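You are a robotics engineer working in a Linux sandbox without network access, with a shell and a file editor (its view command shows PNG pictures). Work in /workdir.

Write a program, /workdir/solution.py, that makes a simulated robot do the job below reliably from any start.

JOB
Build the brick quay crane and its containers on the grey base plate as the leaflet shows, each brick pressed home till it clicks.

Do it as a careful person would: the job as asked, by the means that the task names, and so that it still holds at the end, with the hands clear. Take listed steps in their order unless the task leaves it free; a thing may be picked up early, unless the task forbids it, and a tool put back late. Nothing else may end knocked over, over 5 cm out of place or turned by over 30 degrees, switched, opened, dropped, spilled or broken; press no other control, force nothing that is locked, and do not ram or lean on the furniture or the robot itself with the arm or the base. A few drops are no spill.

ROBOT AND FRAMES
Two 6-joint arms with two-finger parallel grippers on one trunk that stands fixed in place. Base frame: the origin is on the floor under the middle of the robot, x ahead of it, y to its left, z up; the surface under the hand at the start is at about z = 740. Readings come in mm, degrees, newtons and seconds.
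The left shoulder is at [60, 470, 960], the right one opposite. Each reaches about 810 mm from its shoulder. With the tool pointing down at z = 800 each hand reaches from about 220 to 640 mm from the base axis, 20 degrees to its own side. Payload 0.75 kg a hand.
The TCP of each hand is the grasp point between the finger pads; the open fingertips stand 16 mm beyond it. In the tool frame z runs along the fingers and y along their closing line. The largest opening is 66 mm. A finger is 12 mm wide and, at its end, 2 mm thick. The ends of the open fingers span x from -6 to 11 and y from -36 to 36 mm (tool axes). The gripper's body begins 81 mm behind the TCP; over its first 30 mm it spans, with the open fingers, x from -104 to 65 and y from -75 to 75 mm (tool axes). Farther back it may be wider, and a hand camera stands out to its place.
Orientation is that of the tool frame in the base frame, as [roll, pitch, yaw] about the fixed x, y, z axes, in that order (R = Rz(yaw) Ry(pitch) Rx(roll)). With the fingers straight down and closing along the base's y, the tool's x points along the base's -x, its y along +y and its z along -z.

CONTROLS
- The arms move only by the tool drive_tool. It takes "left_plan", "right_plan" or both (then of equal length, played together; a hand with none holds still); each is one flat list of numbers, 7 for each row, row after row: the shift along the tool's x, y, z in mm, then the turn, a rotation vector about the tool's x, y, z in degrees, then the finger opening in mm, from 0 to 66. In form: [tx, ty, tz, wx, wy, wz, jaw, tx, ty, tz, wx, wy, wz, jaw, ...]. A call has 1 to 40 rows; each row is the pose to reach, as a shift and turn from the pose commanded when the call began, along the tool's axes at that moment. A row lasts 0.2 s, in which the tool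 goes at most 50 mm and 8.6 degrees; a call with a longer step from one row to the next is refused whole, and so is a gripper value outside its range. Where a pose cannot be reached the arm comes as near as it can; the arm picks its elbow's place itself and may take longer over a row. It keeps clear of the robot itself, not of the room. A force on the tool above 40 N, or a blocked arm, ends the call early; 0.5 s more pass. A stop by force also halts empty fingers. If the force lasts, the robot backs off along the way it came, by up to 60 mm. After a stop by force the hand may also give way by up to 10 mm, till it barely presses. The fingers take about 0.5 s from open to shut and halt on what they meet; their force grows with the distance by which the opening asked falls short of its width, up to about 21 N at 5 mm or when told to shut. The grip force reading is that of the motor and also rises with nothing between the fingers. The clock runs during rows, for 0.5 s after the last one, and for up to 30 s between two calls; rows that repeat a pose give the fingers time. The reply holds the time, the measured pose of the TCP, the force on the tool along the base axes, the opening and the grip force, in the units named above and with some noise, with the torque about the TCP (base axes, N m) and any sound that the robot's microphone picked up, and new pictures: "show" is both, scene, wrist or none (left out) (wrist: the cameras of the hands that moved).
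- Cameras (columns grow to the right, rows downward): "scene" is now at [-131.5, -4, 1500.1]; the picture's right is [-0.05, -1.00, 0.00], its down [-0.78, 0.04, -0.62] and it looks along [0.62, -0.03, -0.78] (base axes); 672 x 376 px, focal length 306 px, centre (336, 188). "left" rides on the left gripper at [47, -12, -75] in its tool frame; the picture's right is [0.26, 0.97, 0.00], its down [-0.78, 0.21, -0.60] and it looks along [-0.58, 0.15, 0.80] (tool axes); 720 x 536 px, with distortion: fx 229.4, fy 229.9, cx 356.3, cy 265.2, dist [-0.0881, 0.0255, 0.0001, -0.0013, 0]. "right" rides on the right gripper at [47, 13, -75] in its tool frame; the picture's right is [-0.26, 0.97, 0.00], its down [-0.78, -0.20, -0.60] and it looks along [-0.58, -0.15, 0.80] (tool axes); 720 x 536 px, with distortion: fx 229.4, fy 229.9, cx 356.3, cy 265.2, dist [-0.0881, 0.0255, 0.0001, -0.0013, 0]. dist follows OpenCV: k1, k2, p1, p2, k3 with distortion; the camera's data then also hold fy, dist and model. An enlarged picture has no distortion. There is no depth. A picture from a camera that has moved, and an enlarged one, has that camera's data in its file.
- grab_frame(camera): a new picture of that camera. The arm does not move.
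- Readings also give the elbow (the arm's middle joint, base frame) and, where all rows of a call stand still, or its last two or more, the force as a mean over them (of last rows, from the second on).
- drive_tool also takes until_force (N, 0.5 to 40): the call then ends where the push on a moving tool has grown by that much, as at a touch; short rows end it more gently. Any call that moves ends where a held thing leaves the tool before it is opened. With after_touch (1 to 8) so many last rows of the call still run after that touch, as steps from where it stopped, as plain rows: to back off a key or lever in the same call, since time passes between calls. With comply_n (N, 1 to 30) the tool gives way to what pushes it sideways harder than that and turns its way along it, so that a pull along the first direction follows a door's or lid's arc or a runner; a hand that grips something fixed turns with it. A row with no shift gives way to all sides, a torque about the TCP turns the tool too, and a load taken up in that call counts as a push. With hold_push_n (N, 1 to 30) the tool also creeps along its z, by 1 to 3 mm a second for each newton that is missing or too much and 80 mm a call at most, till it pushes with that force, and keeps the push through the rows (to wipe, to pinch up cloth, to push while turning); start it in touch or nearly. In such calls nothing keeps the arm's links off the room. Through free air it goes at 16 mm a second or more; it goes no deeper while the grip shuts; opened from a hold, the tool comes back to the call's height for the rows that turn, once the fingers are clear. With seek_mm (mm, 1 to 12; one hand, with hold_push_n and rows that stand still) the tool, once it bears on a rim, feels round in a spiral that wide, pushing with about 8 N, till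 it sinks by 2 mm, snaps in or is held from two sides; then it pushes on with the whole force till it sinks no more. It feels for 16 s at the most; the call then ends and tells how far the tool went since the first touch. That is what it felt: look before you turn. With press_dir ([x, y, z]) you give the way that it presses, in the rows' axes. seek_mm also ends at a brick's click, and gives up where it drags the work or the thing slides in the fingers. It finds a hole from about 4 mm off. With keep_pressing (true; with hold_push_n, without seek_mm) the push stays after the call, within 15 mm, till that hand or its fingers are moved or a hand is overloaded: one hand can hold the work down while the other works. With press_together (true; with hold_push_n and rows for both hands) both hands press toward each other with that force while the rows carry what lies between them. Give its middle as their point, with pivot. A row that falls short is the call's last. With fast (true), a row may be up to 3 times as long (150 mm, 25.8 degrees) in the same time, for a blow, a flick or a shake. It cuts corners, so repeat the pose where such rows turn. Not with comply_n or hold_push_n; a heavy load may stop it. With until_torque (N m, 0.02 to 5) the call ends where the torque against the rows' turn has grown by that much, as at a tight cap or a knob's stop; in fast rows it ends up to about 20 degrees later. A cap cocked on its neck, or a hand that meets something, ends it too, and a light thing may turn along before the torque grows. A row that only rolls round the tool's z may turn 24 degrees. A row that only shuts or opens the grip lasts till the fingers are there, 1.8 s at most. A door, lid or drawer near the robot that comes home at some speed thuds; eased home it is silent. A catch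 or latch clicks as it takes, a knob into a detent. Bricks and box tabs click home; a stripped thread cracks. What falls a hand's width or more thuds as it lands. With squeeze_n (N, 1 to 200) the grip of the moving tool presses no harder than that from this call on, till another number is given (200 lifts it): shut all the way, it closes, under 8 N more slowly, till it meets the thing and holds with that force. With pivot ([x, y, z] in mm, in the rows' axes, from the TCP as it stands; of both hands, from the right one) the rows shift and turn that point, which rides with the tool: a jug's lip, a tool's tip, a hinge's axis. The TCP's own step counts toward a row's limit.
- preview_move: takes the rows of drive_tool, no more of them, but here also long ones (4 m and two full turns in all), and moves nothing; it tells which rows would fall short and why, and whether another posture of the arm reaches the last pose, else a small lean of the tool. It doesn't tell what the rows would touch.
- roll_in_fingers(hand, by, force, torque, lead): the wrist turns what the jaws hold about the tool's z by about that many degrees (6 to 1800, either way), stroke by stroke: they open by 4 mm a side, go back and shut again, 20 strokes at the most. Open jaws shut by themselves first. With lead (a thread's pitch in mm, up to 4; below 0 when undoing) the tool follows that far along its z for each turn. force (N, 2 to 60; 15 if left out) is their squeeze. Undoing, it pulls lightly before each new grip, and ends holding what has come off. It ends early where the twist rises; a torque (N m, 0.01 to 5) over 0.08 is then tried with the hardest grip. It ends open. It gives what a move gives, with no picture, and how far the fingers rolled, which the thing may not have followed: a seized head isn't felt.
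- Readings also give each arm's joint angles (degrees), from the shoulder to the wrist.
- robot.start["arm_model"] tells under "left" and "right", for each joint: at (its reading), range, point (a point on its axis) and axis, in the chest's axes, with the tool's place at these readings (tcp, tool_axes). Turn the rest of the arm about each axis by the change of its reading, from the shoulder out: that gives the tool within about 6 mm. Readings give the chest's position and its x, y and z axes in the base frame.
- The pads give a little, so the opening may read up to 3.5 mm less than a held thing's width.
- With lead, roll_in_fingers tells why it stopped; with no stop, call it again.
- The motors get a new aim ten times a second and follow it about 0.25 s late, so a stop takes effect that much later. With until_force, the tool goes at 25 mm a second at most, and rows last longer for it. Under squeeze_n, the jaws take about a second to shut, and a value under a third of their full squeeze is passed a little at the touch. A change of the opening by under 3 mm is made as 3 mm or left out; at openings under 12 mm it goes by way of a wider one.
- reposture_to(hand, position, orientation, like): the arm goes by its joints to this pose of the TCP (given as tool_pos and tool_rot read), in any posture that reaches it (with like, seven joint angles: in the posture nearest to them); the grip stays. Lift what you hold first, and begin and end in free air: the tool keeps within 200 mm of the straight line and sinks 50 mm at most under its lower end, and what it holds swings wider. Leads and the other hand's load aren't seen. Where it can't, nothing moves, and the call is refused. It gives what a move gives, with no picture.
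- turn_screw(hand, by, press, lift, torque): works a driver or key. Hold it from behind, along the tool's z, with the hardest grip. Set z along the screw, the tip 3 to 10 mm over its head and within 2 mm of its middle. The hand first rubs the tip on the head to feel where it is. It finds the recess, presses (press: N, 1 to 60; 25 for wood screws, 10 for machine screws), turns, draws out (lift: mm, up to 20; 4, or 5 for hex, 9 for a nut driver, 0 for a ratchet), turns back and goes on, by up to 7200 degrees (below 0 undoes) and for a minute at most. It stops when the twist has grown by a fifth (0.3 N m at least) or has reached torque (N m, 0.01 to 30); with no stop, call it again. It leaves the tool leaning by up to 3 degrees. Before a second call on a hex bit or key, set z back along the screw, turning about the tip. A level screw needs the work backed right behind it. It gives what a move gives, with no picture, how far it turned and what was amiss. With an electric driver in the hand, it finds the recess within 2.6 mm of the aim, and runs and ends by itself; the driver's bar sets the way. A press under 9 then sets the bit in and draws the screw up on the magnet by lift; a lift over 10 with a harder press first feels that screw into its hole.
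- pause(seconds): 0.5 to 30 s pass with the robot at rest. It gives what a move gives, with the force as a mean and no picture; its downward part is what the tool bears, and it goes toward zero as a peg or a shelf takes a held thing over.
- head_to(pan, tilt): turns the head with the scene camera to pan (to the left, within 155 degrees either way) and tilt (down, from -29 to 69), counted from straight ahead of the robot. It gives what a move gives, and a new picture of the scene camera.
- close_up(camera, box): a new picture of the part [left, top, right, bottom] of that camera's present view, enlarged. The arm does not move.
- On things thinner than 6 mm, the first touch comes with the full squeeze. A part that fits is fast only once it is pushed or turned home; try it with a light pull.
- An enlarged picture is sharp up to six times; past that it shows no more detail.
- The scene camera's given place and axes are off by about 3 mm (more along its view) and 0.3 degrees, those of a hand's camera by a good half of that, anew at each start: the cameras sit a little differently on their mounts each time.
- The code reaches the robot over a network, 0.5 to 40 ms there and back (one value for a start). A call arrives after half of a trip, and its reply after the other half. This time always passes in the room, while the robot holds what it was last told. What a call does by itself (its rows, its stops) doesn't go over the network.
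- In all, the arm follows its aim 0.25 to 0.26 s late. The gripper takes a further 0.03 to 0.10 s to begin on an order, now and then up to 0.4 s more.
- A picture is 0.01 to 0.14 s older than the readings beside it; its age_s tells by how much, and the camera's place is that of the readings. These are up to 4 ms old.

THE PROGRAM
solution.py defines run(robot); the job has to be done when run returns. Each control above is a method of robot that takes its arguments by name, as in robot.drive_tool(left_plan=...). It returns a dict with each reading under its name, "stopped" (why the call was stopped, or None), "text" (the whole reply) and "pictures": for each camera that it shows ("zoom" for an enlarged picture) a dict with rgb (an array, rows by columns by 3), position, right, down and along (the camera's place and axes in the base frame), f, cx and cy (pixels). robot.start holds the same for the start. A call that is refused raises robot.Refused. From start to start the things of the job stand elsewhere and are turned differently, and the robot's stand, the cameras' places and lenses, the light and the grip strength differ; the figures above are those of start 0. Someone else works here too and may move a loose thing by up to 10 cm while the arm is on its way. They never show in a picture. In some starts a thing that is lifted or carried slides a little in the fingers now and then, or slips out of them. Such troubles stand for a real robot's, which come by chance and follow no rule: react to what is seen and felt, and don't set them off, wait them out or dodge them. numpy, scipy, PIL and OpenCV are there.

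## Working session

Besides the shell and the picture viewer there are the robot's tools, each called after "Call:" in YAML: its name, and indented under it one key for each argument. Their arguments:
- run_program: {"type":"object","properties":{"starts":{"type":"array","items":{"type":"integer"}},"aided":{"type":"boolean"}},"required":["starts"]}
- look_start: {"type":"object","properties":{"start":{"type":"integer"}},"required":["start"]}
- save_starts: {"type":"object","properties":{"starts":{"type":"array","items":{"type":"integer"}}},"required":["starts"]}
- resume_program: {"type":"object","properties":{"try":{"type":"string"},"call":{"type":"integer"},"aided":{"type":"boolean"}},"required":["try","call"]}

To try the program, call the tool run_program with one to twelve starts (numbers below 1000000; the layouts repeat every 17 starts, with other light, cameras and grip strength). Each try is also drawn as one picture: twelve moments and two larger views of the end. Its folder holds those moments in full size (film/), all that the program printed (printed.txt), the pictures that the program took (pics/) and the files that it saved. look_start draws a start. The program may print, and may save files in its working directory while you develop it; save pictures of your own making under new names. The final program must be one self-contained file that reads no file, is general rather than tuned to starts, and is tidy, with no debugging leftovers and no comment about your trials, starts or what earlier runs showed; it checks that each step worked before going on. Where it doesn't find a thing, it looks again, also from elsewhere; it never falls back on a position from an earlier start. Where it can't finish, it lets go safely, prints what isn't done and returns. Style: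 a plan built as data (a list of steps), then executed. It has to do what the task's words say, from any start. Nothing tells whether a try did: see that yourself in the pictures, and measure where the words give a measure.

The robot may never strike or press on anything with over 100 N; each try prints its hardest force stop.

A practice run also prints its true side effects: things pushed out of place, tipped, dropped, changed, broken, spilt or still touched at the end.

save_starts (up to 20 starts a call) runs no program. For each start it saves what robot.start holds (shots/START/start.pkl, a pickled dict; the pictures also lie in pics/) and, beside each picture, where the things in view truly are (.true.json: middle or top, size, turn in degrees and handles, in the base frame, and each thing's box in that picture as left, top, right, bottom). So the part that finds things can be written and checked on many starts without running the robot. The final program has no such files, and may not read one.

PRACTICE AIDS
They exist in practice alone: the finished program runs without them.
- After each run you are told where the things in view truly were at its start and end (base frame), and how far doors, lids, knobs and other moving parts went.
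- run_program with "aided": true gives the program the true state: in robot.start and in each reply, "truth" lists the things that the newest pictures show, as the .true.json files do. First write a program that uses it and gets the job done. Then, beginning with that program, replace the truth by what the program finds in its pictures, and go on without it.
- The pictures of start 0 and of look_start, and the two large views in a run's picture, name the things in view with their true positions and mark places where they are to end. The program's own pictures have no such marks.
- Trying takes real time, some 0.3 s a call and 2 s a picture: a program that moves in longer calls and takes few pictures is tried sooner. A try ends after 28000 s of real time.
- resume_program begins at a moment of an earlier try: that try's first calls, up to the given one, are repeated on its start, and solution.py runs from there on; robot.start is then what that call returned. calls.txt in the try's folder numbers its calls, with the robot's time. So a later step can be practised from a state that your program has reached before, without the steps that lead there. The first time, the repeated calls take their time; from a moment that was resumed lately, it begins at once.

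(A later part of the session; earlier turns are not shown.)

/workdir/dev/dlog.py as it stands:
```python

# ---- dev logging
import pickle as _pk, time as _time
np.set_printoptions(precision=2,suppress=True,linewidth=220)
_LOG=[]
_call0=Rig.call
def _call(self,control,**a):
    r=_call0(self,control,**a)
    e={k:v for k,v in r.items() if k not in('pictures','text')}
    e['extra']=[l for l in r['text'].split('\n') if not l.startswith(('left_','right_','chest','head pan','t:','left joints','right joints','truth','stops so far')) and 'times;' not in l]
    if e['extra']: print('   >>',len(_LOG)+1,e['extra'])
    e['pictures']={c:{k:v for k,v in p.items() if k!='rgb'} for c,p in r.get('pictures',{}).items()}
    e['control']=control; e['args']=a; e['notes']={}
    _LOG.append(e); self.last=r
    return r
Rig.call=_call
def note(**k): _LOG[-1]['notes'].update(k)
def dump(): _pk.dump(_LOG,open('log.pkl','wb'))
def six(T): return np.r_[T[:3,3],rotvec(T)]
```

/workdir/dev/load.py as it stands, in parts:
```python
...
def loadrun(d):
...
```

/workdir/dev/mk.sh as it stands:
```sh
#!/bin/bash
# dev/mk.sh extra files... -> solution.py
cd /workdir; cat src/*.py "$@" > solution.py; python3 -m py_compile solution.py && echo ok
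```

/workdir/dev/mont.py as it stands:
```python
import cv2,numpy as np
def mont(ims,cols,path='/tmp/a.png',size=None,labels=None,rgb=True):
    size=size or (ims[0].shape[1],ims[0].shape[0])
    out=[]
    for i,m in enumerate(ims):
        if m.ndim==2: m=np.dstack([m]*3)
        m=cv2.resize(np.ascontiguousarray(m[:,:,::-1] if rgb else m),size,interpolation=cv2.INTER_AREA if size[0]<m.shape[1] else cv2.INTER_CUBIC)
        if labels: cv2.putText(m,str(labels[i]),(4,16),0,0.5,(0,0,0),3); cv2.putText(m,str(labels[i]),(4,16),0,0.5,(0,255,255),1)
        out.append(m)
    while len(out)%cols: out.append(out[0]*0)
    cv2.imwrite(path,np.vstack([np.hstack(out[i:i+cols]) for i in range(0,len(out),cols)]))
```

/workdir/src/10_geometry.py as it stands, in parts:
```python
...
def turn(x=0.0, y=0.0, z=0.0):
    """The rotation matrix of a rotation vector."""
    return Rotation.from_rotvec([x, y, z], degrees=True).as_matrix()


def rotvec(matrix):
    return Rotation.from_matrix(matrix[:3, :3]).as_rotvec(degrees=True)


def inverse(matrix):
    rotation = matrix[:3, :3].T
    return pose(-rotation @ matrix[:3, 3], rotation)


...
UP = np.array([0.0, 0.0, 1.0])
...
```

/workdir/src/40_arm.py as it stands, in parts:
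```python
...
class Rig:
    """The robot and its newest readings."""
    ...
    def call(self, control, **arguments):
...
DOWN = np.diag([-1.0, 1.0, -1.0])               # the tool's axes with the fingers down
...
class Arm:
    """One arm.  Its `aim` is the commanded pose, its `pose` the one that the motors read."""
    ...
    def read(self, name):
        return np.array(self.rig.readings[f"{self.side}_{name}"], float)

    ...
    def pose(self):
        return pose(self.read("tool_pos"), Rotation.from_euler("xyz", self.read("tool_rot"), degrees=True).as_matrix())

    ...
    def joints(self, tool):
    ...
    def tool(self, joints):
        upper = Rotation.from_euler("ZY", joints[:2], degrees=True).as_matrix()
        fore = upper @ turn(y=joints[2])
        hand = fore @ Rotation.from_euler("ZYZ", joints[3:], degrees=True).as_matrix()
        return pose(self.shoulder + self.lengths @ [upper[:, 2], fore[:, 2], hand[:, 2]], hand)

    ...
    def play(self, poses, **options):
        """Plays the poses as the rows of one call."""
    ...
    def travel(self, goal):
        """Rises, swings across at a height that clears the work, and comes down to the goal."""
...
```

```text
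........................................................................................................................................................................................................................................................................................................................................................................................................................................................................................................................................................................................................................................................................................................................................................................................................................................................................................................................................................................................................................................................................................................................................................................................................................................................................................................................................................................................................................................................................................................................................................................................................................................................................................................................................................................................................................................................................................................................................................................................................................................................................................................................................................................................................................................................................................
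400 its 2 land [-0.43  0.05] z -0.4
400 its 13 land [-0.97  0.16] z -1.4
400 its 11 land [ 0.31 -0.  ] z 0.3
400 its 2 land [-0.22 -0.09] z -0.7
550 its 13 land [-0.78 -0.14] z -2.0
550 its 13 land [0.14 0.41] z 0.7
550 its 7 land [-0.4  -0.03] z -1.1
550 its 8 land [-0.98  0.84] z -2.1

start 14: the program ran to its end; ended at 111 s after 111 calls; force stops 0; side effects: none; picture: runs/014_start14/film.png
truly, at the start (base frame, mm): grey base plate middle [446.0, -224.0, 745.0], turned 92.0 degrees; red two-by-four brick middle [628.0, -478.0, 752.0], turned 62.0 degrees; blue two-by-four brick middle [357.0, -230.0, 752.0], turned -89.0 degrees; black round brick middle [599.0, 93.0, 752.0], turned 145.0 degrees; black two-by-two brick middle [545.0, -100.0, 752.0], turned 107.0 degrees; black two-by-two brick middle [468.0, -480.0, 752.0], turned -132.0 degrees; green two-by-four brick middle [356.0, 42.0, 752.0], turned 83.0 degrees; white two-by-three brick middle [411.0, 120.0, 752.0], turned 56.0 degrees; yellow two-by-two brick middle [457.0, 213.0, 752.0], turned 44.0 degrees; yellow two-by-two brick middle [559.0, -457.0, 752.0], turned -41.0 degrees; yellow two-by-two brick middle [537.0, -323.0, 752.0], turned -77.0 degrees; yellow two-by-two brick middle [604.0, -285.0, 752.0], turned 142.0 degrees; yellow two-by-ten building plate middle [472.0, 44.0, 745.0], turned -92.0 degrees; blue two-by-two brick middle [386.0, -515.0, 752.0], turned -150.0 degrees; red two-by-two brick middle [545.0, 11.0, 752.0], turned -1.0 degrees; clear blue two-by-two brick middle [493.0, -555.0, 752.0], turned 130.0 degrees
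truly, at the end (base frame, mm): grey base plate middle [446.0, -224.0, 745.0], turned 92.0 degrees; blue two-by-four brick middle [357.0, -230.0, 752.0], turned -89.0 degrees; black round brick middle [599.0, 93.0, 752.0], turned 145.0 degrees; black two-by-two brick middle [545.0, -100.0, 752.0], turned 107.0 degrees; black two-by-two brick middle [468.0, -480.0, 752.0], turned -132.0 degrees; green two-by-four brick middle [356.0, 42.0, 752.0], turned 83.0 degrees; white two-by-three brick middle [411.0, 120.0, 752.0], turned 56.0 degrees; yellow two-by-two brick middle [457.0, 213.0, 752.0], turned 44.0 degrees; yellow two-by-two brick middle [537.0, -323.0, 752.0], turned -77.0 degrees; yellow two-by-ten building plate middle [472.0, 44.0, 745.0], turned -92.0 degrees; blue two-by-two brick middle [386.0, -515.0, 752.0], turned -150.0 degrees; red two-by-two brick middle [545.0, 11.0, 752.0], turned -1.0 degrees; clear blue two-by-two brick middle [493.0, -555.0, 752.0], turned 130.0 degrees; blue two-by-two sloped brick middle [391.0, -80.0, 752.0], turned 89.0 degrees; orange round brick middle [303.0, -120.0, 752.0], turned -52.0 degrees; black round brick middle [353.0, -158.0, 752.0], turned -23.0 degrees
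 0.03  0.25 -0.  ]
........................................................................................................................................................................................................................................................................................................................................................................................................................................................................................................................................................................................................................................................................................................................................................................................................................................................................................................................................................................................................................................................................................................................................................................................................................................................................................................................................................................................................................................................................................................................................................................................................................................................................................................................................................................................................................................................................................................................................................................................................................................................................................................................................................................................................................................................................................
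400 its 8 land [0.39 0.48] z -1.8
400 its 13 land [-0.58  0.55] z -0.4
400 its 12 land [0.29 0.32] z -2.0
400 its 3 land [0.   0.16] z -0.9
550 its 9 land [-1.28  0.55] z -0.6
550 its 13 land [1.22 0.43] z -1.1
550 its 3 land [1.03 0.48] z 1.4
550 its 2 land [ 0.25 -0.18] z -1.6

start 15: the program ran to its end; ended at 125 s after 133 calls; force stops 0; side effects: none; picture: runs/014_start15/film.png
truly, at the start (base frame, mm): grey base plate middle [401.0, -173.0, 745.0], turned 90.0 degrees; red two-by-four brick middle [516.0, -209.0, 752.0], turned 160.0 degrees; blue two-by-four brick middle [507.0, -455.0, 752.0], turned 27.0 degrees; black round brick middle [266.0, -67.0, 752.0], turned -42.0 degrees; black two-by-two brick middle [329.0, 41.0, 752.0], turned 105.0 degrees; black two-by-two brick middle [485.0, -523.0, 752.0], turned -177.0 degrees; green two-by-four brick middle [375.0, 248.0, 752.0], turned -133.0 degrees; white two-by-three brick middle [587.0, 23.0, 752.0], turned 26.0 degrees; yellow two-by-two brick middle [583.0, -286.0, 752.0], turned 63.0 degrees; yellow two-by-two brick middle [522.0, -18.0, 752.0], turned -68.0 degrees; yellow two-by-two brick middle [407.0, -475.0, 752.0], turned 169.0 degrees; yellow two-by-two brick middle [335.0, -352.0, 752.0], turned 62.0 degrees; yellow two-by-ten building plate middle [400.0, 57.0, 745.0], turned -83.0 degrees; blue two-by-two brick middle [512.0, -119.0, 752.0], turned 77.0 degrees; red two-by-two brick middle [316.0, 176.0, 752.0], turned 20.0 degrees; clear blue two-by-two brick middle [478.0, -361.0, 752.0], turned 55.0 degrees
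truly, at the end (base frame, mm): grey base plate middle [401.0, -173.0, 745.0], turned 90.0 degrees; red two-by-four brick middle [516.0, -209.0, 752.0], turned 160.0 degrees; blue two-by-four brick middle [507.0, -455.0, 752.0], turned 27.0 degrees; black round brick middle [266.0, -67.0, 752.0], turned -42.0 degrees; black two-by-two brick middle [329.0, 41.0, 752.0], turned 105.0 degrees; green two-by-four brick middle [375.0, 248.0, 752.0], turned -133.0 degrees; white two-by-three brick middle [587.0, 23.0, 752.0], turned 26.0 degrees; yellow two-by-two brick middle [522.0, -18.0, 752.0], turned -68.0 degrees; yellow two-by-two brick middle [407.0, -475.0, 752.0], turned 169.0 degrees; yellow two-by-two brick middle [335.0, -352.0, 752.0], turned 62.0 degrees; yellow two-by-ten building plate middle [400.0, 57.0, 745.0], turned -83.0 degrees; blue two-by-two brick middle [512.0, -119.0, 752.0], turned 77.0 degrees; red two-by-two brick middle [316.0, 176.0, 752.0], turned 20.0 degrees; clear blue two-by-two brick middle [478.0, -361.0, 752.0], turned 55.0 degrees; blue two-by-two sloped brick middle [291.0, -259.0, 752.0], turned -20.0 degrees; white two-by-two building plate middle [331.0, -16.0, 745.0], turned 142.0 degrees
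05 -0.07]
........................................................................................................................................................................................................................................................................................................................................................................................................................................................................................................................................................................................................................................................................................................................................................................................................................................................................................................................................................................................................................................................................................................................................................................................................................................................................................................................................................................................................................................................................................................................................................................................................................................................................................................................................................................................................................................................................................................................................................................................................................................................................................................................................................................................................................................................................................
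400 its 13 land [-0.61  0.25] z -1.4
400 its 13 land [ 0.18 -0.23] z -1.7
400 its 13 land [-0.08  0.57] z -1.3
400 its 13 land [-0.53 -0.02] z -1.2
550 its 6 land [-1.38  0.22] z -0.8
550 its 1 land [0.22 0.41] z 0.3
550 its 13 land [-0.17  0.48] z 1.3
550 its 11 land [ 1.14 -0.37] z 3.1

start 16: the program ran to its end; ended at 111 s after 116 calls; force stops 0; side effects: none; picture: runs/014_start16/film.png
truly, at the start (base frame, mm): grey base plate middle [396.0, -131.0, 745.0], turned -91.0 degrees; red two-by-four brick middle [566.0, -224.0, 752.0], turned -62.0 degrees; blue two-by-four brick middle [456.0, -480.0, 752.0], turned -123.0 degrees; black round brick middle [289.0, -60.0, 752.0], turned -31.0 degrees; black two-by-two brick middle [462.0, -264.0, 752.0], turned -57.0 degrees; black two-by-two brick middle [578.0, -338.0, 752.0], turned 26.0 degrees; green two-by-four brick middle [353.0, 152.0, 752.0], turned -56.0 degrees; white two-by-three brick middle [314.0, 263.0, 752.0], turned 122.0 degrees; yellow two-by-two brick middle [573.0, -147.0, 752.0], turned -179.0 degrees; yellow two-by-two brick middle [297.0, -134.0, 752.0], turned -62.0 degrees; yellow two-by-two brick middle [371.0, -429.0, 752.0], turned 14.0 degrees; yellow two-by-two brick middle [375.0, -334.0, 752.0], turned -124.0 degrees; yellow two-by-ten building plate middle [471.0, 94.0, 745.0], turned -76.0 degrees; blue two-by-two brick middle [303.0, -315.0, 752.0], turned 57.0 degrees; red two-by-two brick middle [543.0, -93.0, 752.0], turned -65.0 degrees; clear blue two-by-two brick middle [400.0, -263.0, 752.0], turned 99.0 degrees
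truly, at the end (base frame, mm): grey base plate middle [396.0, -131.0, 745.0], turned -91.0 degrees; red two-by-four brick middle [566.0, -224.0, 752.0], turned -62.0 degrees; blue two-by-four brick middle [456.0, -480.0, 752.0], turned -123.0 degrees; black round brick middle [289.0, -60.0, 752.0], turned -31.0 degrees; black two-by-two brick middle [462.0, -264.0, 752.0], turned -57.0 degrees; green two-by-four brick middle [353.0, 152.0, 752.0], turned -56.0 degrees; white two-by-three brick middle [314.0, 263.0, 752.0], turned 122.0 degrees; yellow two-by-two brick middle [573.0, -147.0, 752.0], turned -179.0 degrees; yellow two-by-two brick middle [297.0, -134.0, 752.0], turned -62.0 degrees; yellow two-by-two brick middle [371.0, -429.0, 752.0], turned 14.0 degrees; yellow two-by-two brick middle [375.0, -334.0, 752.0], turned -124.0 degrees; yellow two-by-ten building plate middle [471.0, 94.0, 745.0], turned -76.0 degrees; blue two-by-two brick middle [303.0, -315.0, 752.0], turned 57.0 degrees; red two-by-two brick middle [543.0, -93.0, 752.0], turned -65.0 degrees; clear blue two-by-two brick middle [400.0, -263.0, 752.0], turned 99.0 degrees; blue two-by-two sloped brick middle [565.0, 129.0, 752.0], turned 58.0 degrees
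9 -0.04]
........................................................................................................................................................................................................................................................................................................................................................................................................................................................................................................................................................................................................................................................................................................................................................................................................................................................................................................................................................................................................................................................................................................................................................................................................................................................................................................................................................................................................................................................................................................................................................................................................................................................................................................................................................................................................................................................................................................................................................................................................................................................................................................................................................................................................................................................................................
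400 its 4 land [-0.04  0.18] z -0.6
400 its 12 land [ 0.22 -0.15] z -1.6
400 its 10 land [-0.39 -0.01] z -0.3
400 its 13 land [ 0.24 -0.46] z -1.1
550 its 1 land [ 0.64 -0.07] z -0.7
550 its 11 land [-0.7   0.64] z 0.4
550 its 11 land [0.32 0.12] z -1.0
550 its 6 land [-0.38  0.  ] z -1.5
```

```bash
cd /workdir; grep -v '^\.\.\.' runs/014_start15/printed.txt | sed -n 1,50p | tr -s ' ' | cut -c1-110
```

```text
0 eff [ 0.18 -0.91 0.04] lag [-0. 1. 0.32 0.03 -0.16 -0.02]
1 eff [ 0.55 -0.21 -0.01] lag [ 0.03 0.97 0.35 -0.18 0.16 0.13]
2 eff [ 0.67 -0.05 -0.02] lag [ 0.01 0.99 0.31 -0.31 0.02 0.12]
3 eff [ 0.67 -0.05 -0.02] lag [ 0.01 0.99 0.31 -0.45 0.02 0.12]
4 eff [-0.14 -0.32 -0.04] lag [ 0.03 1.02 0.3 -0.35 0.12 0.2 ]
5 eff [-0.14 -0.32 -0.04] lag [0.03 1.02 0.3 0. 0.27 0.2 ]
6 eff [-0.14 -0.32 -0.04] lag [0.03 1.02 0.3 0. 0.33 0.2 ]
7 eff [-0.14 -0.32 -0.04] lag [0.03 1.02 0.3 0. 0.38 0.2 ]
8 eff [-0.14 -0.32 -0.04] lag [0.03 1.02 0.3 0. 0.43 0.2 ]
9 eff [-0.14 -0.32 -0.04] lag [0.03 1.02 0.3 0. 0.49 0.2 ]
10 eff [ 0.59 0.03 -0.07] lag [ 0.03 1.01 0.3 -0.24 0.43 0.23]
11 eff [ 0.73 0.06 -0.09] lag [ 0.01 1.02 0.3 -0.32 0. 0.21]
12 eff [ 0.73 0.06 -0.09] lag [ 0.01 1.02 0.3 -0.47 0. 0.21]
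13 eff [-0.64 -0.33 0.02] lag [ 0.06 0.98 0.35 -0.28 0.03 0.17]
0 eff [ 0.14 -1.66 -0.14] lag [ 0. 1.05 0.33 -0. -0.08 0. ]
1 eff [ 0.29 0.13 -0.15] lag [-0.03 1.08 0.34 0.01 0.05 -0.03]
2 eff [ 0.34 0.22 -0.16] lag [-0.03 1.09 0.32 -0.23 0.01 -0.04]
3 eff [ 0.34 0.22 -0.16] lag [-0.03 1.09 0.32 -0.3 0.01 -0.04]
4 eff [ 0.34 0.22 -0.16] lag [-0.03 1.09 0.32 -0.37 0.01 -0.04]
5 eff [ 0.34 0.22 -0.16] lag [-0.03 1.09 0.32 -0.45 0.01 -0.04]
6 eff [ 0.34 0.22 -0.16] lag [-0.03 1.09 0.32 -0.52 0.01 -0.04]
7 eff [-1.7 0.45 -0.16] lag [-0.03 1.1 0.31 0.11 -0.04 -0.03]
8 eff [-0.84 -0.46 -0.08] lag [-0.06 1.08 0.29 0.41 -0. -0.24]
9 eff [-0.27 0.02 -0.03] lag [-0.02 1.06 0.34 0.27 0.09 -0.22]
10 eff [-0.27 0.02 -0.03] lag [-0.02 1.06 0.34 0.33 0. -0.22]
11 eff [-0.27 0.02 -0.03] lag [-0.02 1.06 0.34 0.39 0. -0.22]
12 eff [ 1.65 0.14 -0.31] lag [ 0. 1.12 0.28 -0.26 0.06 0.3 ]
13 eff [-0.24 0.27 -0.09] lag [-0.02 1.11 0.29 0.1 0. 0.15]
0 eff [ 0.41 -1.77 -0.29] lag [ 0.05 1.03 0.28 -0.1 0.05 0.1 ]
1 eff [ 0.35 -0.12 -0.04] lag [ 0.05 1.01 0.3 -0.25 0.09 0.13]
2 eff [ 0.31 -0.34 -0.04] lag [ 0.06 0.98 0.36 -0.32 -0.02 0. ]
3 eff [-0.62 0.1 -0.05] lag [ 0.04 1. 0.34 -0.02 0.18 -0.02]
4 eff [-0.7 0.15 -0.04] lag [ 0.05 1.01 0.33 0.32 0.01 -0.01]
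5 eff [ 1.16 0.18 -0.2 ] lag [ 0.07 1.04 0.28 -0.24 0.07 0.32]
6 eff [ 0.88 0.14 -0.22] lag [ 0.07 1.01 0.34 -0.38 -0.01 0.36]
7 eff [ 0.88 0.14 -0.22] lag [ 0.07 1.01 0.34 -0.56 -0.01 0.36]
8 eff [-1.14 0.17 0.07] lag [ 0.04 1.02 0.28 0.03 0.08 -0.21]
9 eff [ 1.04 -0. -0.12] lag [-0.02 0.99 0.34 -0.14 0.02 -0.03]
10 eff [ 1.04 -0. -0.18] lag [ 0.02 1.02 0.29 -0.54 0.1 0.17]
11 eff [-1.34 0.09 -0.14] lag [ 0.03 0.98 0.36 0.04 -0.03 0.13]
12 eff [ 0.6 0.04 -0.13] lag [ 0.04 0.99 0.32 -0.18 0.05 0.13]
13 eff [ 0.46 0.02 -0.12] lag [ 0.06 0.98 0.33 -0.32 0.04 0.15]
0 eff [-0.55 -1.77 0.07] lag [ 0. 1.01 0.31 0. -0.02 -0. ]
1 eff [ 0.07 -1.31 0.05] lag [0.01 1. 0.25 0.06 0.57 0.05]
2 eff [ 0.56 0.44 -0.01] lag [-0.04 0.96 0.32 -0.05 0.18 0.03]
3 eff [-0.78 -0.06 0.15] lag [ 0.03 0.99 0.29 0. -0.11 -0.09]
4 eff [ 0.13 -0.36 0.1 ] lag [ 0.02 1.03 0.2 0.07 0.22 -0.02]
5 eff [ 0.13 -0.36 0.1 ] lag [ 0.05 0.99 0.28 -0.07 0.17 0.05]
6 eff [ 0.13 -0.36 0.1 ] lag [ 0.05 0.99 0.28 -0.07 0.23 0.05]
7 eff [ 0.13 -0.36 0.1 ] lag [ 0.05 0.99 0.28 -0.07 0.3 0.05]
```

```bash
cd /workdir; cat > dev/e10.py <<'E'
def run(robot):
    rig=Rig(robot); arms={s:Arm(rig,s) for s in ('left','right')}; rng=np.random.default_rng(0)
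    try:
        park={s:pose([330,sg*470,1090],DOWN) for s,sg in (('left',1),('right',-1))}
        for s,a in arms.items():
            a.travel(park[s]); G=park[s]
            rig.call('reposture_to',hand=s,position=G[:3,3].tolist(),orientation=Rotation.from_matrix(G[:3,:3]).as_euler('xyz',degrees=True).tolist()); a.aim=G
        arm=arms['right']; out=[]
        def jac(q):
            T=arm.tool(q)
            return np.array([np.r_[U[:3,3]-T[:3,3],rotvec(U@inverse(T))]/.01 for U in (arm.tool(q+d) for d in np.eye(6)*.01)]).T
        def go(*Q): arm.play([arm.tool(q) for q in Q]); return arm.joints(arm.pose)
        for reach,z,az in ((430,830,35),(560,830,55)):
            G0=pose(arm.shoulder*(1,1,0)+turn(z=az)@[reach,0,z],turn(z=90)@DOWN); arm.travel(pose([0,0,30])@G0)
            for h,a,S in ((25,2,(.5,1,1,.75,.5,.25,0)),(25,2,(.5,1,1,.5,0)),(25,2,(.5,1,1,0)),(25,2,(.5,1,1,.6,.3,.12,.04,0)),(25,4,(.5,1,1,.75,.5,.25,0)),(40,5,(.5,1,1,.5,0)),(15,1.2,(1,1,.5,0)),(25,2,(.5,1,.9,.8,.7,.6,.5,.4,.3,.2,.1,0))):
                R=[]
                for k in range(7):
                    G=pose(rng.uniform(-.7,.7,3))@G0; q=arm.joints(G); J=jac(q)
                    D=[np.r_[np.linalg.solve(J[:3,:3],h*UP-J[:3,3:]@w),w] for w in (np.array([a,a,a]),np.array([a,-a,a]))]
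                    d=max(D,key=lambda d:abs(d[2]))
                    qq=go(*[q+d*s for s in S]); R.append(np.r_[turn(z=-az)@(arm.pose[:3,3]-G[:3,3]),qq-q])
                R=np.array(R); print(reach,h,a,S,d); print(R); note(R=R,key=(reach,h,a,S),d=d)
        print('.'*2600)
    finally: dump()
E
dev/mk.sh dev/dlog.py dev/e10.py
```

```text
ok
```

Call:
run_program:
  starts: [15,2,12]
  aided: true

```text
start 15: the program ran to its end; ended at 225 s after 119 calls; force stops 0; side effects: none; picture: runs/015_start15/film.png
truly, at the start (base frame, mm): grey base plate middle [401.0, -173.0, 745.0], turned 90.0 degrees; red two-by-four brick middle [516.0, -209.0, 752.0], turned 160.0 degrees; blue two-by-four brick middle [507.0, -455.0, 752.0], turned 27.0 degrees; black round brick middle [266.0, -67.0, 752.0], turned -42.0 degrees; black two-by-two brick middle [329.0, 41.0, 752.0], turned 105.0 degrees; black two-by-two brick middle [485.0, -523.0, 752.0], turned -177.0 degrees; green two-by-four brick middle [375.0, 248.0, 752.0], turned -133.0 degrees; white two-by-three brick middle [587.0, 23.0, 752.0], turned 26.0 degrees; yellow two-by-two brick middle [583.0, -286.0, 752.0], turned 63.0 degrees; yellow two-by-two brick middle [522.0, -18.0, 752.0], turned -68.0 degrees; yellow two-by-two brick middle [407.0, -475.0, 752.0], turned 169.0 degrees; yellow two-by-two brick middle [335.0, -352.0, 752.0], turned 62.0 degrees; yellow two-by-ten building plate middle [400.0, 57.0, 745.0], turned -83.0 degrees; blue two-by-two brick middle [512.0, -119.0, 752.0], turned 77.0 degrees; red two-by-two brick middle [316.0, 176.0, 752.0], turned 20.0 degrees; clear blue two-by-two brick middle [478.0, -361.0, 752.0], turned 55.0 degrees
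truly, at the end (base frame, mm): grey base plate middle [401.0, -173.0, 745.0], turned 90.0 degrees; red two-by-four brick middle [516.0, -209.0, 752.0], turned 160.0 degrees; blue two-by-four brick middle [507.0, -455.0, 752.0], turned 27.0 degrees; black round brick middle [266.0, -67.0, 752.0], turned -42.0 degrees; black two-by-two brick middle [333.0, 129.0, 752.0], turned 108.0 degrees; green two-by-four brick middle [375.0, 248.0, 752.0], turned -133.0 degrees; white two-by-three brick middle [587.0, 23.0, 752.0], turned 26.0 degrees; yellow two-by-two brick middle [522.0, -18.0, 752.0], turned -68.0 degrees; yellow two-by-two brick middle [407.0, -475.0, 752.0], turned 169.0 degrees; yellow two-by-two brick middle [335.0, -352.0, 752.0], turned 62.0 degrees; yellow two-by-ten building plate middle [400.0, 57.0, 745.0], turned -83.0 degrees; blue two-by-two brick middle [512.0, -119.0, 752.0], turned 77.0 degrees; red two-by-two brick middle [316.0, 176.0, 752.0], turned 20.0 degrees; clear blue two-by-two brick middle [478.0, -361.0, 752.0], turned 55.0 degrees; blue two-by-two sloped brick middle [291.0, -259.0, 752.0], turned -20.0 degrees; white two-by-two building plate middle [331.0, -16.0, 745.0], turned 142.0 degrees
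................................................................................................................................................................................................................................................................................................................................................................................................................................................................................................................................................................................................................................................................................................................................................................................................................................................................................................................................................................................................................................................................................................................................................................................................................................................................................................................................................................................................................................................................................................................................................................................................................................................................................................................................................................................................................................................................................................................................................................................................................................................................................................................................................................................................................................................................................................................................................................................................................................................................................................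...................................................................................................

start 2: the program ran to its end; ended at 226 s after 119 calls; force stops 0; side effects: none; picture: runs/015_start2/film.png
truly, at the start (base frame, mm): grey base plate middle [418.0, -75.0, 745.0], turned 86.0 degrees; red two-by-four brick middle [531.0, -79.0, 752.0], turned 104.0 degrees; blue two-by-four brick middle [530.0, -309.0, 752.0], turned -93.0 degrees; black round brick middle [343.0, 62.0, 752.0], turned 38.0 degrees; black two-by-two brick middle [306.0, -8.0, 752.0], turned -138.0 degrees; black two-by-two brick middle [328.0, -186.0, 752.0], turned -174.0 degrees; green two-by-four brick middle [362.0, 368.0, 752.0], turned 14.0 degrees; white two-by-three brick middle [576.0, 95.0, 752.0], turned -155.0 degrees; yellow two-by-two brick middle [384.0, -211.0, 752.0], turned 151.0 degrees; yellow two-by-two brick middle [551.0, -190.0, 752.0], turned 169.0 degrees; yellow two-by-two brick middle [442.0, -285.0, 752.0], turned -33.0 degrees; yellow two-by-two brick middle [393.0, -378.0, 752.0], turned 51.0 degrees; yellow two-by-ten building plate middle [495.0, 184.0, 745.0], turned -94.0 degrees; blue two-by-two brick middle [585.0, -280.0, 752.0], turned 138.0 degrees; red two-by-two brick middle [403.0, 275.0, 752.0], turned -30.0 degrees; clear blue two-by-two brick middle [473.0, -407.0, 752.0], turned 106.0 degrees
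truly, at the end (base frame, mm): grey base plate middle [418.0, -75.0, 745.0], turned 86.0 degrees; red two-by-four brick middle [531.0, -79.0, 752.0], turned 104.0 degrees; blue two-by-four brick middle [530.0, -309.0, 752.0], turned -93.0 degrees; black round brick middle [343.0, 62.0, 752.0], turned 38.0 degrees; black two-by-two brick middle [306.0, -8.0, 752.0], turned -138.0 degrees; black two-by-two brick middle [328.0, -186.0, 752.0], turned -174.0 degrees; green two-by-four brick middle [362.0, 368.0, 752.0], turned 14.0 degrees; white two-by-three brick middle [576.0, 95.0, 752.0], turned -155.0 degrees; yellow two-by-two brick middle [384.0, -211.0, 752.0], turned 151.0 degrees; yellow two-by-two brick middle [551.0, -190.0, 752.0], turned 169.0 degrees; yellow two-by-two brick middle [442.0, -285.0, 752.0], turned -33.0 degrees; yellow two-by-two brick middle [393.0, -378.0, 752.0], turned 51.0 degrees; yellow two-by-ten building plate middle [495.0, 184.0, 745.0], turned -94.0 degrees; red two-by-two brick middle [403.0, 275.0, 752.0], turned -30.0 degrees; clear blue two-by-two brick middle [473.0, -407.0, 752.0], turned 106.0 degrees; blue two-by-two sloped brick middle [430.0, 173.0, 752.0], turned -59.0 degrees
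................................................................................................................................................................................................................................................................................................................................................................................................................................................................................................................................................................................................................................................................................................................................................................................................................................................................................................................................................................................................................................................................................................................................................................................................................................................................................................................................................................................................................................................................................................................................................................................................................................................................................................................................................................................................................................................................................................................................................................................................................................................................................................................................................................................................................................................................................................................................................................................................................................................................................................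...................................................................................................

start 12: the program ran to its end; ended at 223 s after 119 calls; force stops 0; side effects: none; picture: runs/015_start12/film.png
truly, at the start (base frame, mm): grey base plate middle [395.0, -67.0, 745.0], turned 86.0 degrees; red two-by-four brick middle [449.0, -298.0, 752.0], turned -149.0 degrees; blue two-by-four brick middle [338.0, -243.0, 752.0], turned 94.0 degrees; black round brick middle [295.0, 193.0, 752.0], turned 139.0 degrees; black two-by-two brick middle [409.0, 67.0, 752.0], turned 2.0 degrees; black two-by-two brick middle [472.0, -232.0, 752.0], turned 170.0 degrees; green two-by-four brick middle [613.0, 159.0, 752.0], turned -2.0 degrees; white two-by-three brick middle [500.0, -23.0, 752.0], turned -72.0 degrees; yellow two-by-two brick middle [539.0, 84.0, 752.0], turned 132.0 degrees; yellow two-by-two brick middle [296.0, -111.0, 752.0], turned -148.0 degrees; yellow two-by-two brick middle [354.0, -368.0, 752.0], turned 30.0 degrees; yellow two-by-two brick middle [290.0, -395.0, 752.0], turned -143.0 degrees; yellow two-by-ten building plate middle [361.0, 118.0, 745.0], turned 178.0 degrees; blue two-by-two brick middle [271.0, -211.0, 752.0], turned 168.0 degrees; red two-by-two brick middle [488.0, 163.0, 752.0], turned 146.0 degrees; clear blue two-by-two brick middle [496.0, -100.0, 752.0], turned -52.0 degrees
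truly, at the end (base frame, mm): grey base plate middle [395.0, -67.0, 745.0], turned 86.0 degrees; red two-by-four brick middle [449.0, -298.0, 752.0], turned -149.0 degrees; blue two-by-four brick middle [338.0, -243.0, 752.0], turned 94.0 degrees; black round brick middle [295.0, 193.0, 752.0], turned 139.0 degrees; black two-by-two brick middle [409.0, 67.0, 752.0], turned 2.0 degrees; black two-by-two brick middle [472.0, -232.0, 752.0], turned 170.0 degrees; green two-by-four brick middle [613.0, 159.0, 752.0], turned -2.0 degrees; white two-by-three brick middle [500.0, -23.0, 752.0], turned -72.0 degrees; yellow two-by-two brick middle [539.0, 84.0, 752.0], turned 132.0 degrees; yellow two-by-two brick middle [296.0, -111.0, 752.0], turned -148.0 degrees; yellow two-by-two brick middle [354.0, -368.0, 752.0], turned 30.0 degrees; yellow two-by-two brick middle [290.0, -395.0, 752.0], turned -143.0 degrees; yellow two-by-ten building plate middle [361.0, 118.0, 745.0], turned 178.0 degrees; blue two-by-two brick middle [271.0, -211.0, 752.0], turned 168.0 degrees; red two-by-two brick middle [488.0, 163.0, 752.0], turned 146.0 degrees; clear blue two-by-two brick middle [496.0, -100.0, 752.0], turned -52.0 degrees
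................................................................................................................................................................................................................................................................................................................................................................................................................................................................................................................................................................................................................................................................................................................................................................................................................................................................................................................................................................................................................................................................................................................................................................................................................................................................................................................................................................................................................................................................................................................................................................................................................................................................................................................................................................................................................................................................................................................................................................................................................................................................................................................................................................................................................................................................................................................................................................................................................................................................................................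...................................................................................................
```

```bash
cd /workdir && cat > /tmp/v.py <<'E'
exec(open('/workdir/dev/load.py').read())
D={}
for n in (15,2,12):
    for e in loadrun('015_start%d'%n):
        if 'R' in e['notes']: D.setdefault(e['notes']['key'],[]).append(e['notes']['R'][1:]); d=e['notes']['d']
for k,v in D.items():
    v=np.array(v); print(k[:3],len(k[3]),'sd',np.sqrt(v.var(1,ddof=1).mean(0)),'lag',v.mean((0,1))[3:])
print(d,v.mean(1))
E
python3 /tmp/v.py
```

```text
(430, 25, 2) 7 sd [0.37 0.52 0.52 0.08 0.12 0.14 0.14 0.17 0.17] lag [-0.12  0.17  0.9   0.07 -0.31  0.25]
(430, 25, 2) 5 sd [0.51 0.7  0.48 0.1  0.14 0.21 0.19 0.18 0.24] lag [-0.12  0.14  0.87  0.09 -0.25  0.27]
(430, 25, 2) 4 sd [0.55 0.72 0.76 0.11 0.11 0.19 0.17 0.23 0.22] lag [-0.14  0.17  0.89  0.15 -0.28  0.21]
(430, 25, 2) 8 sd [0.37 0.46 0.31 0.06 0.06 0.09 0.08 0.1  0.11] lag [-0.12  0.25  0.79  0.07 -0.26  0.22]
(430, 25, 4) 7 sd [0.39 0.53 0.29 0.1  0.08 0.12 0.12 0.14 0.18] lag [-0.18  0.25  0.78  0.18 -0.2   0.13]
(430, 40, 5) 5 sd [0.73 0.58 0.57 0.08 0.11 0.17 0.13 0.15 0.15] lag [-0.09  0.12  1.01  0.27 -0.39  0.25]
(430, 15, 1.2) 4 sd [0.4  0.34 0.43 0.08 0.08 0.1  0.14 0.15 0.19] lag [-0.16  0.25  0.74  0.2  -0.2   0.16]
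(430, 25, 2) 12 sd [0.38 0.35 0.25 0.06 0.09 0.15 0.11 0.17 0.19] lag [-0.11  0.24  0.81  0.08 -0.3   0.17]
(560, 25, 2) 7 sd [0.41 0.56 0.52 0.09 0.2  0.34 0.16 0.25 0.14] lag [-0.13  0.39  0.83  0.17 -0.15  0.19]
(560, 25, 2) 5 sd [0.61 0.58 0.63 0.07 0.2  0.34 0.1  0.23 0.15] lag [-0.15  0.35  0.92  0.18 -0.28  0.24]
(560, 25, 2) 4 sd [0.67 0.66 0.72 0.07 0.22 0.42 0.1  0.34 0.12] lag [-0.11  0.27  0.98  0.21 -0.21  0.3 ]
(560, 25, 2) 8 sd [0.46 0.48 0.62 0.07 0.16 0.27 0.08 0.2  0.13] lag [-0.12  0.43  0.72  0.18 -0.13  0.28]
(560, 25, 4) 7 sd [0.61 0.39 0.51 0.05 0.23 0.39 0.12 0.25 0.13] lag [-0.11  0.49  0.66  0.23 -0.13  0.25]
(560, 40, 5) 5 sd [0.87 0.55 0.51 0.08 0.24 0.48 0.13 0.3  0.14] lag [ 0.01  0.41  0.78  0.25 -0.17  0.29]
(560, 15, 1.2) 4 sd [0.58 0.41 0.59 0.04 0.21 0.34 0.07 0.2  0.18] lag [-0.15  0.49  0.63  0.15 -0.02  0.22]
(560, 25, 2) 12 sd [0.41 0.36 0.57 0.07 0.13 0.19 0.14 0.12 0.14] lag [-0.14  0.46  0.66  0.23 -0.1   0.12]
[-0.69 -4.39  3.52  2.   -2.    2.  ] [[-4.02 -0.67 -8.06 -0.16  0.46  0.7   0.27 -0.14  0.11]
 [-3.87 -0.26 -7.71 -0.09  0.44  0.68  0.17 -0.13  0.17]
 [-3.88 -0.96 -7.63 -0.18  0.47  0.6   0.24 -0.04  0.09]]
```

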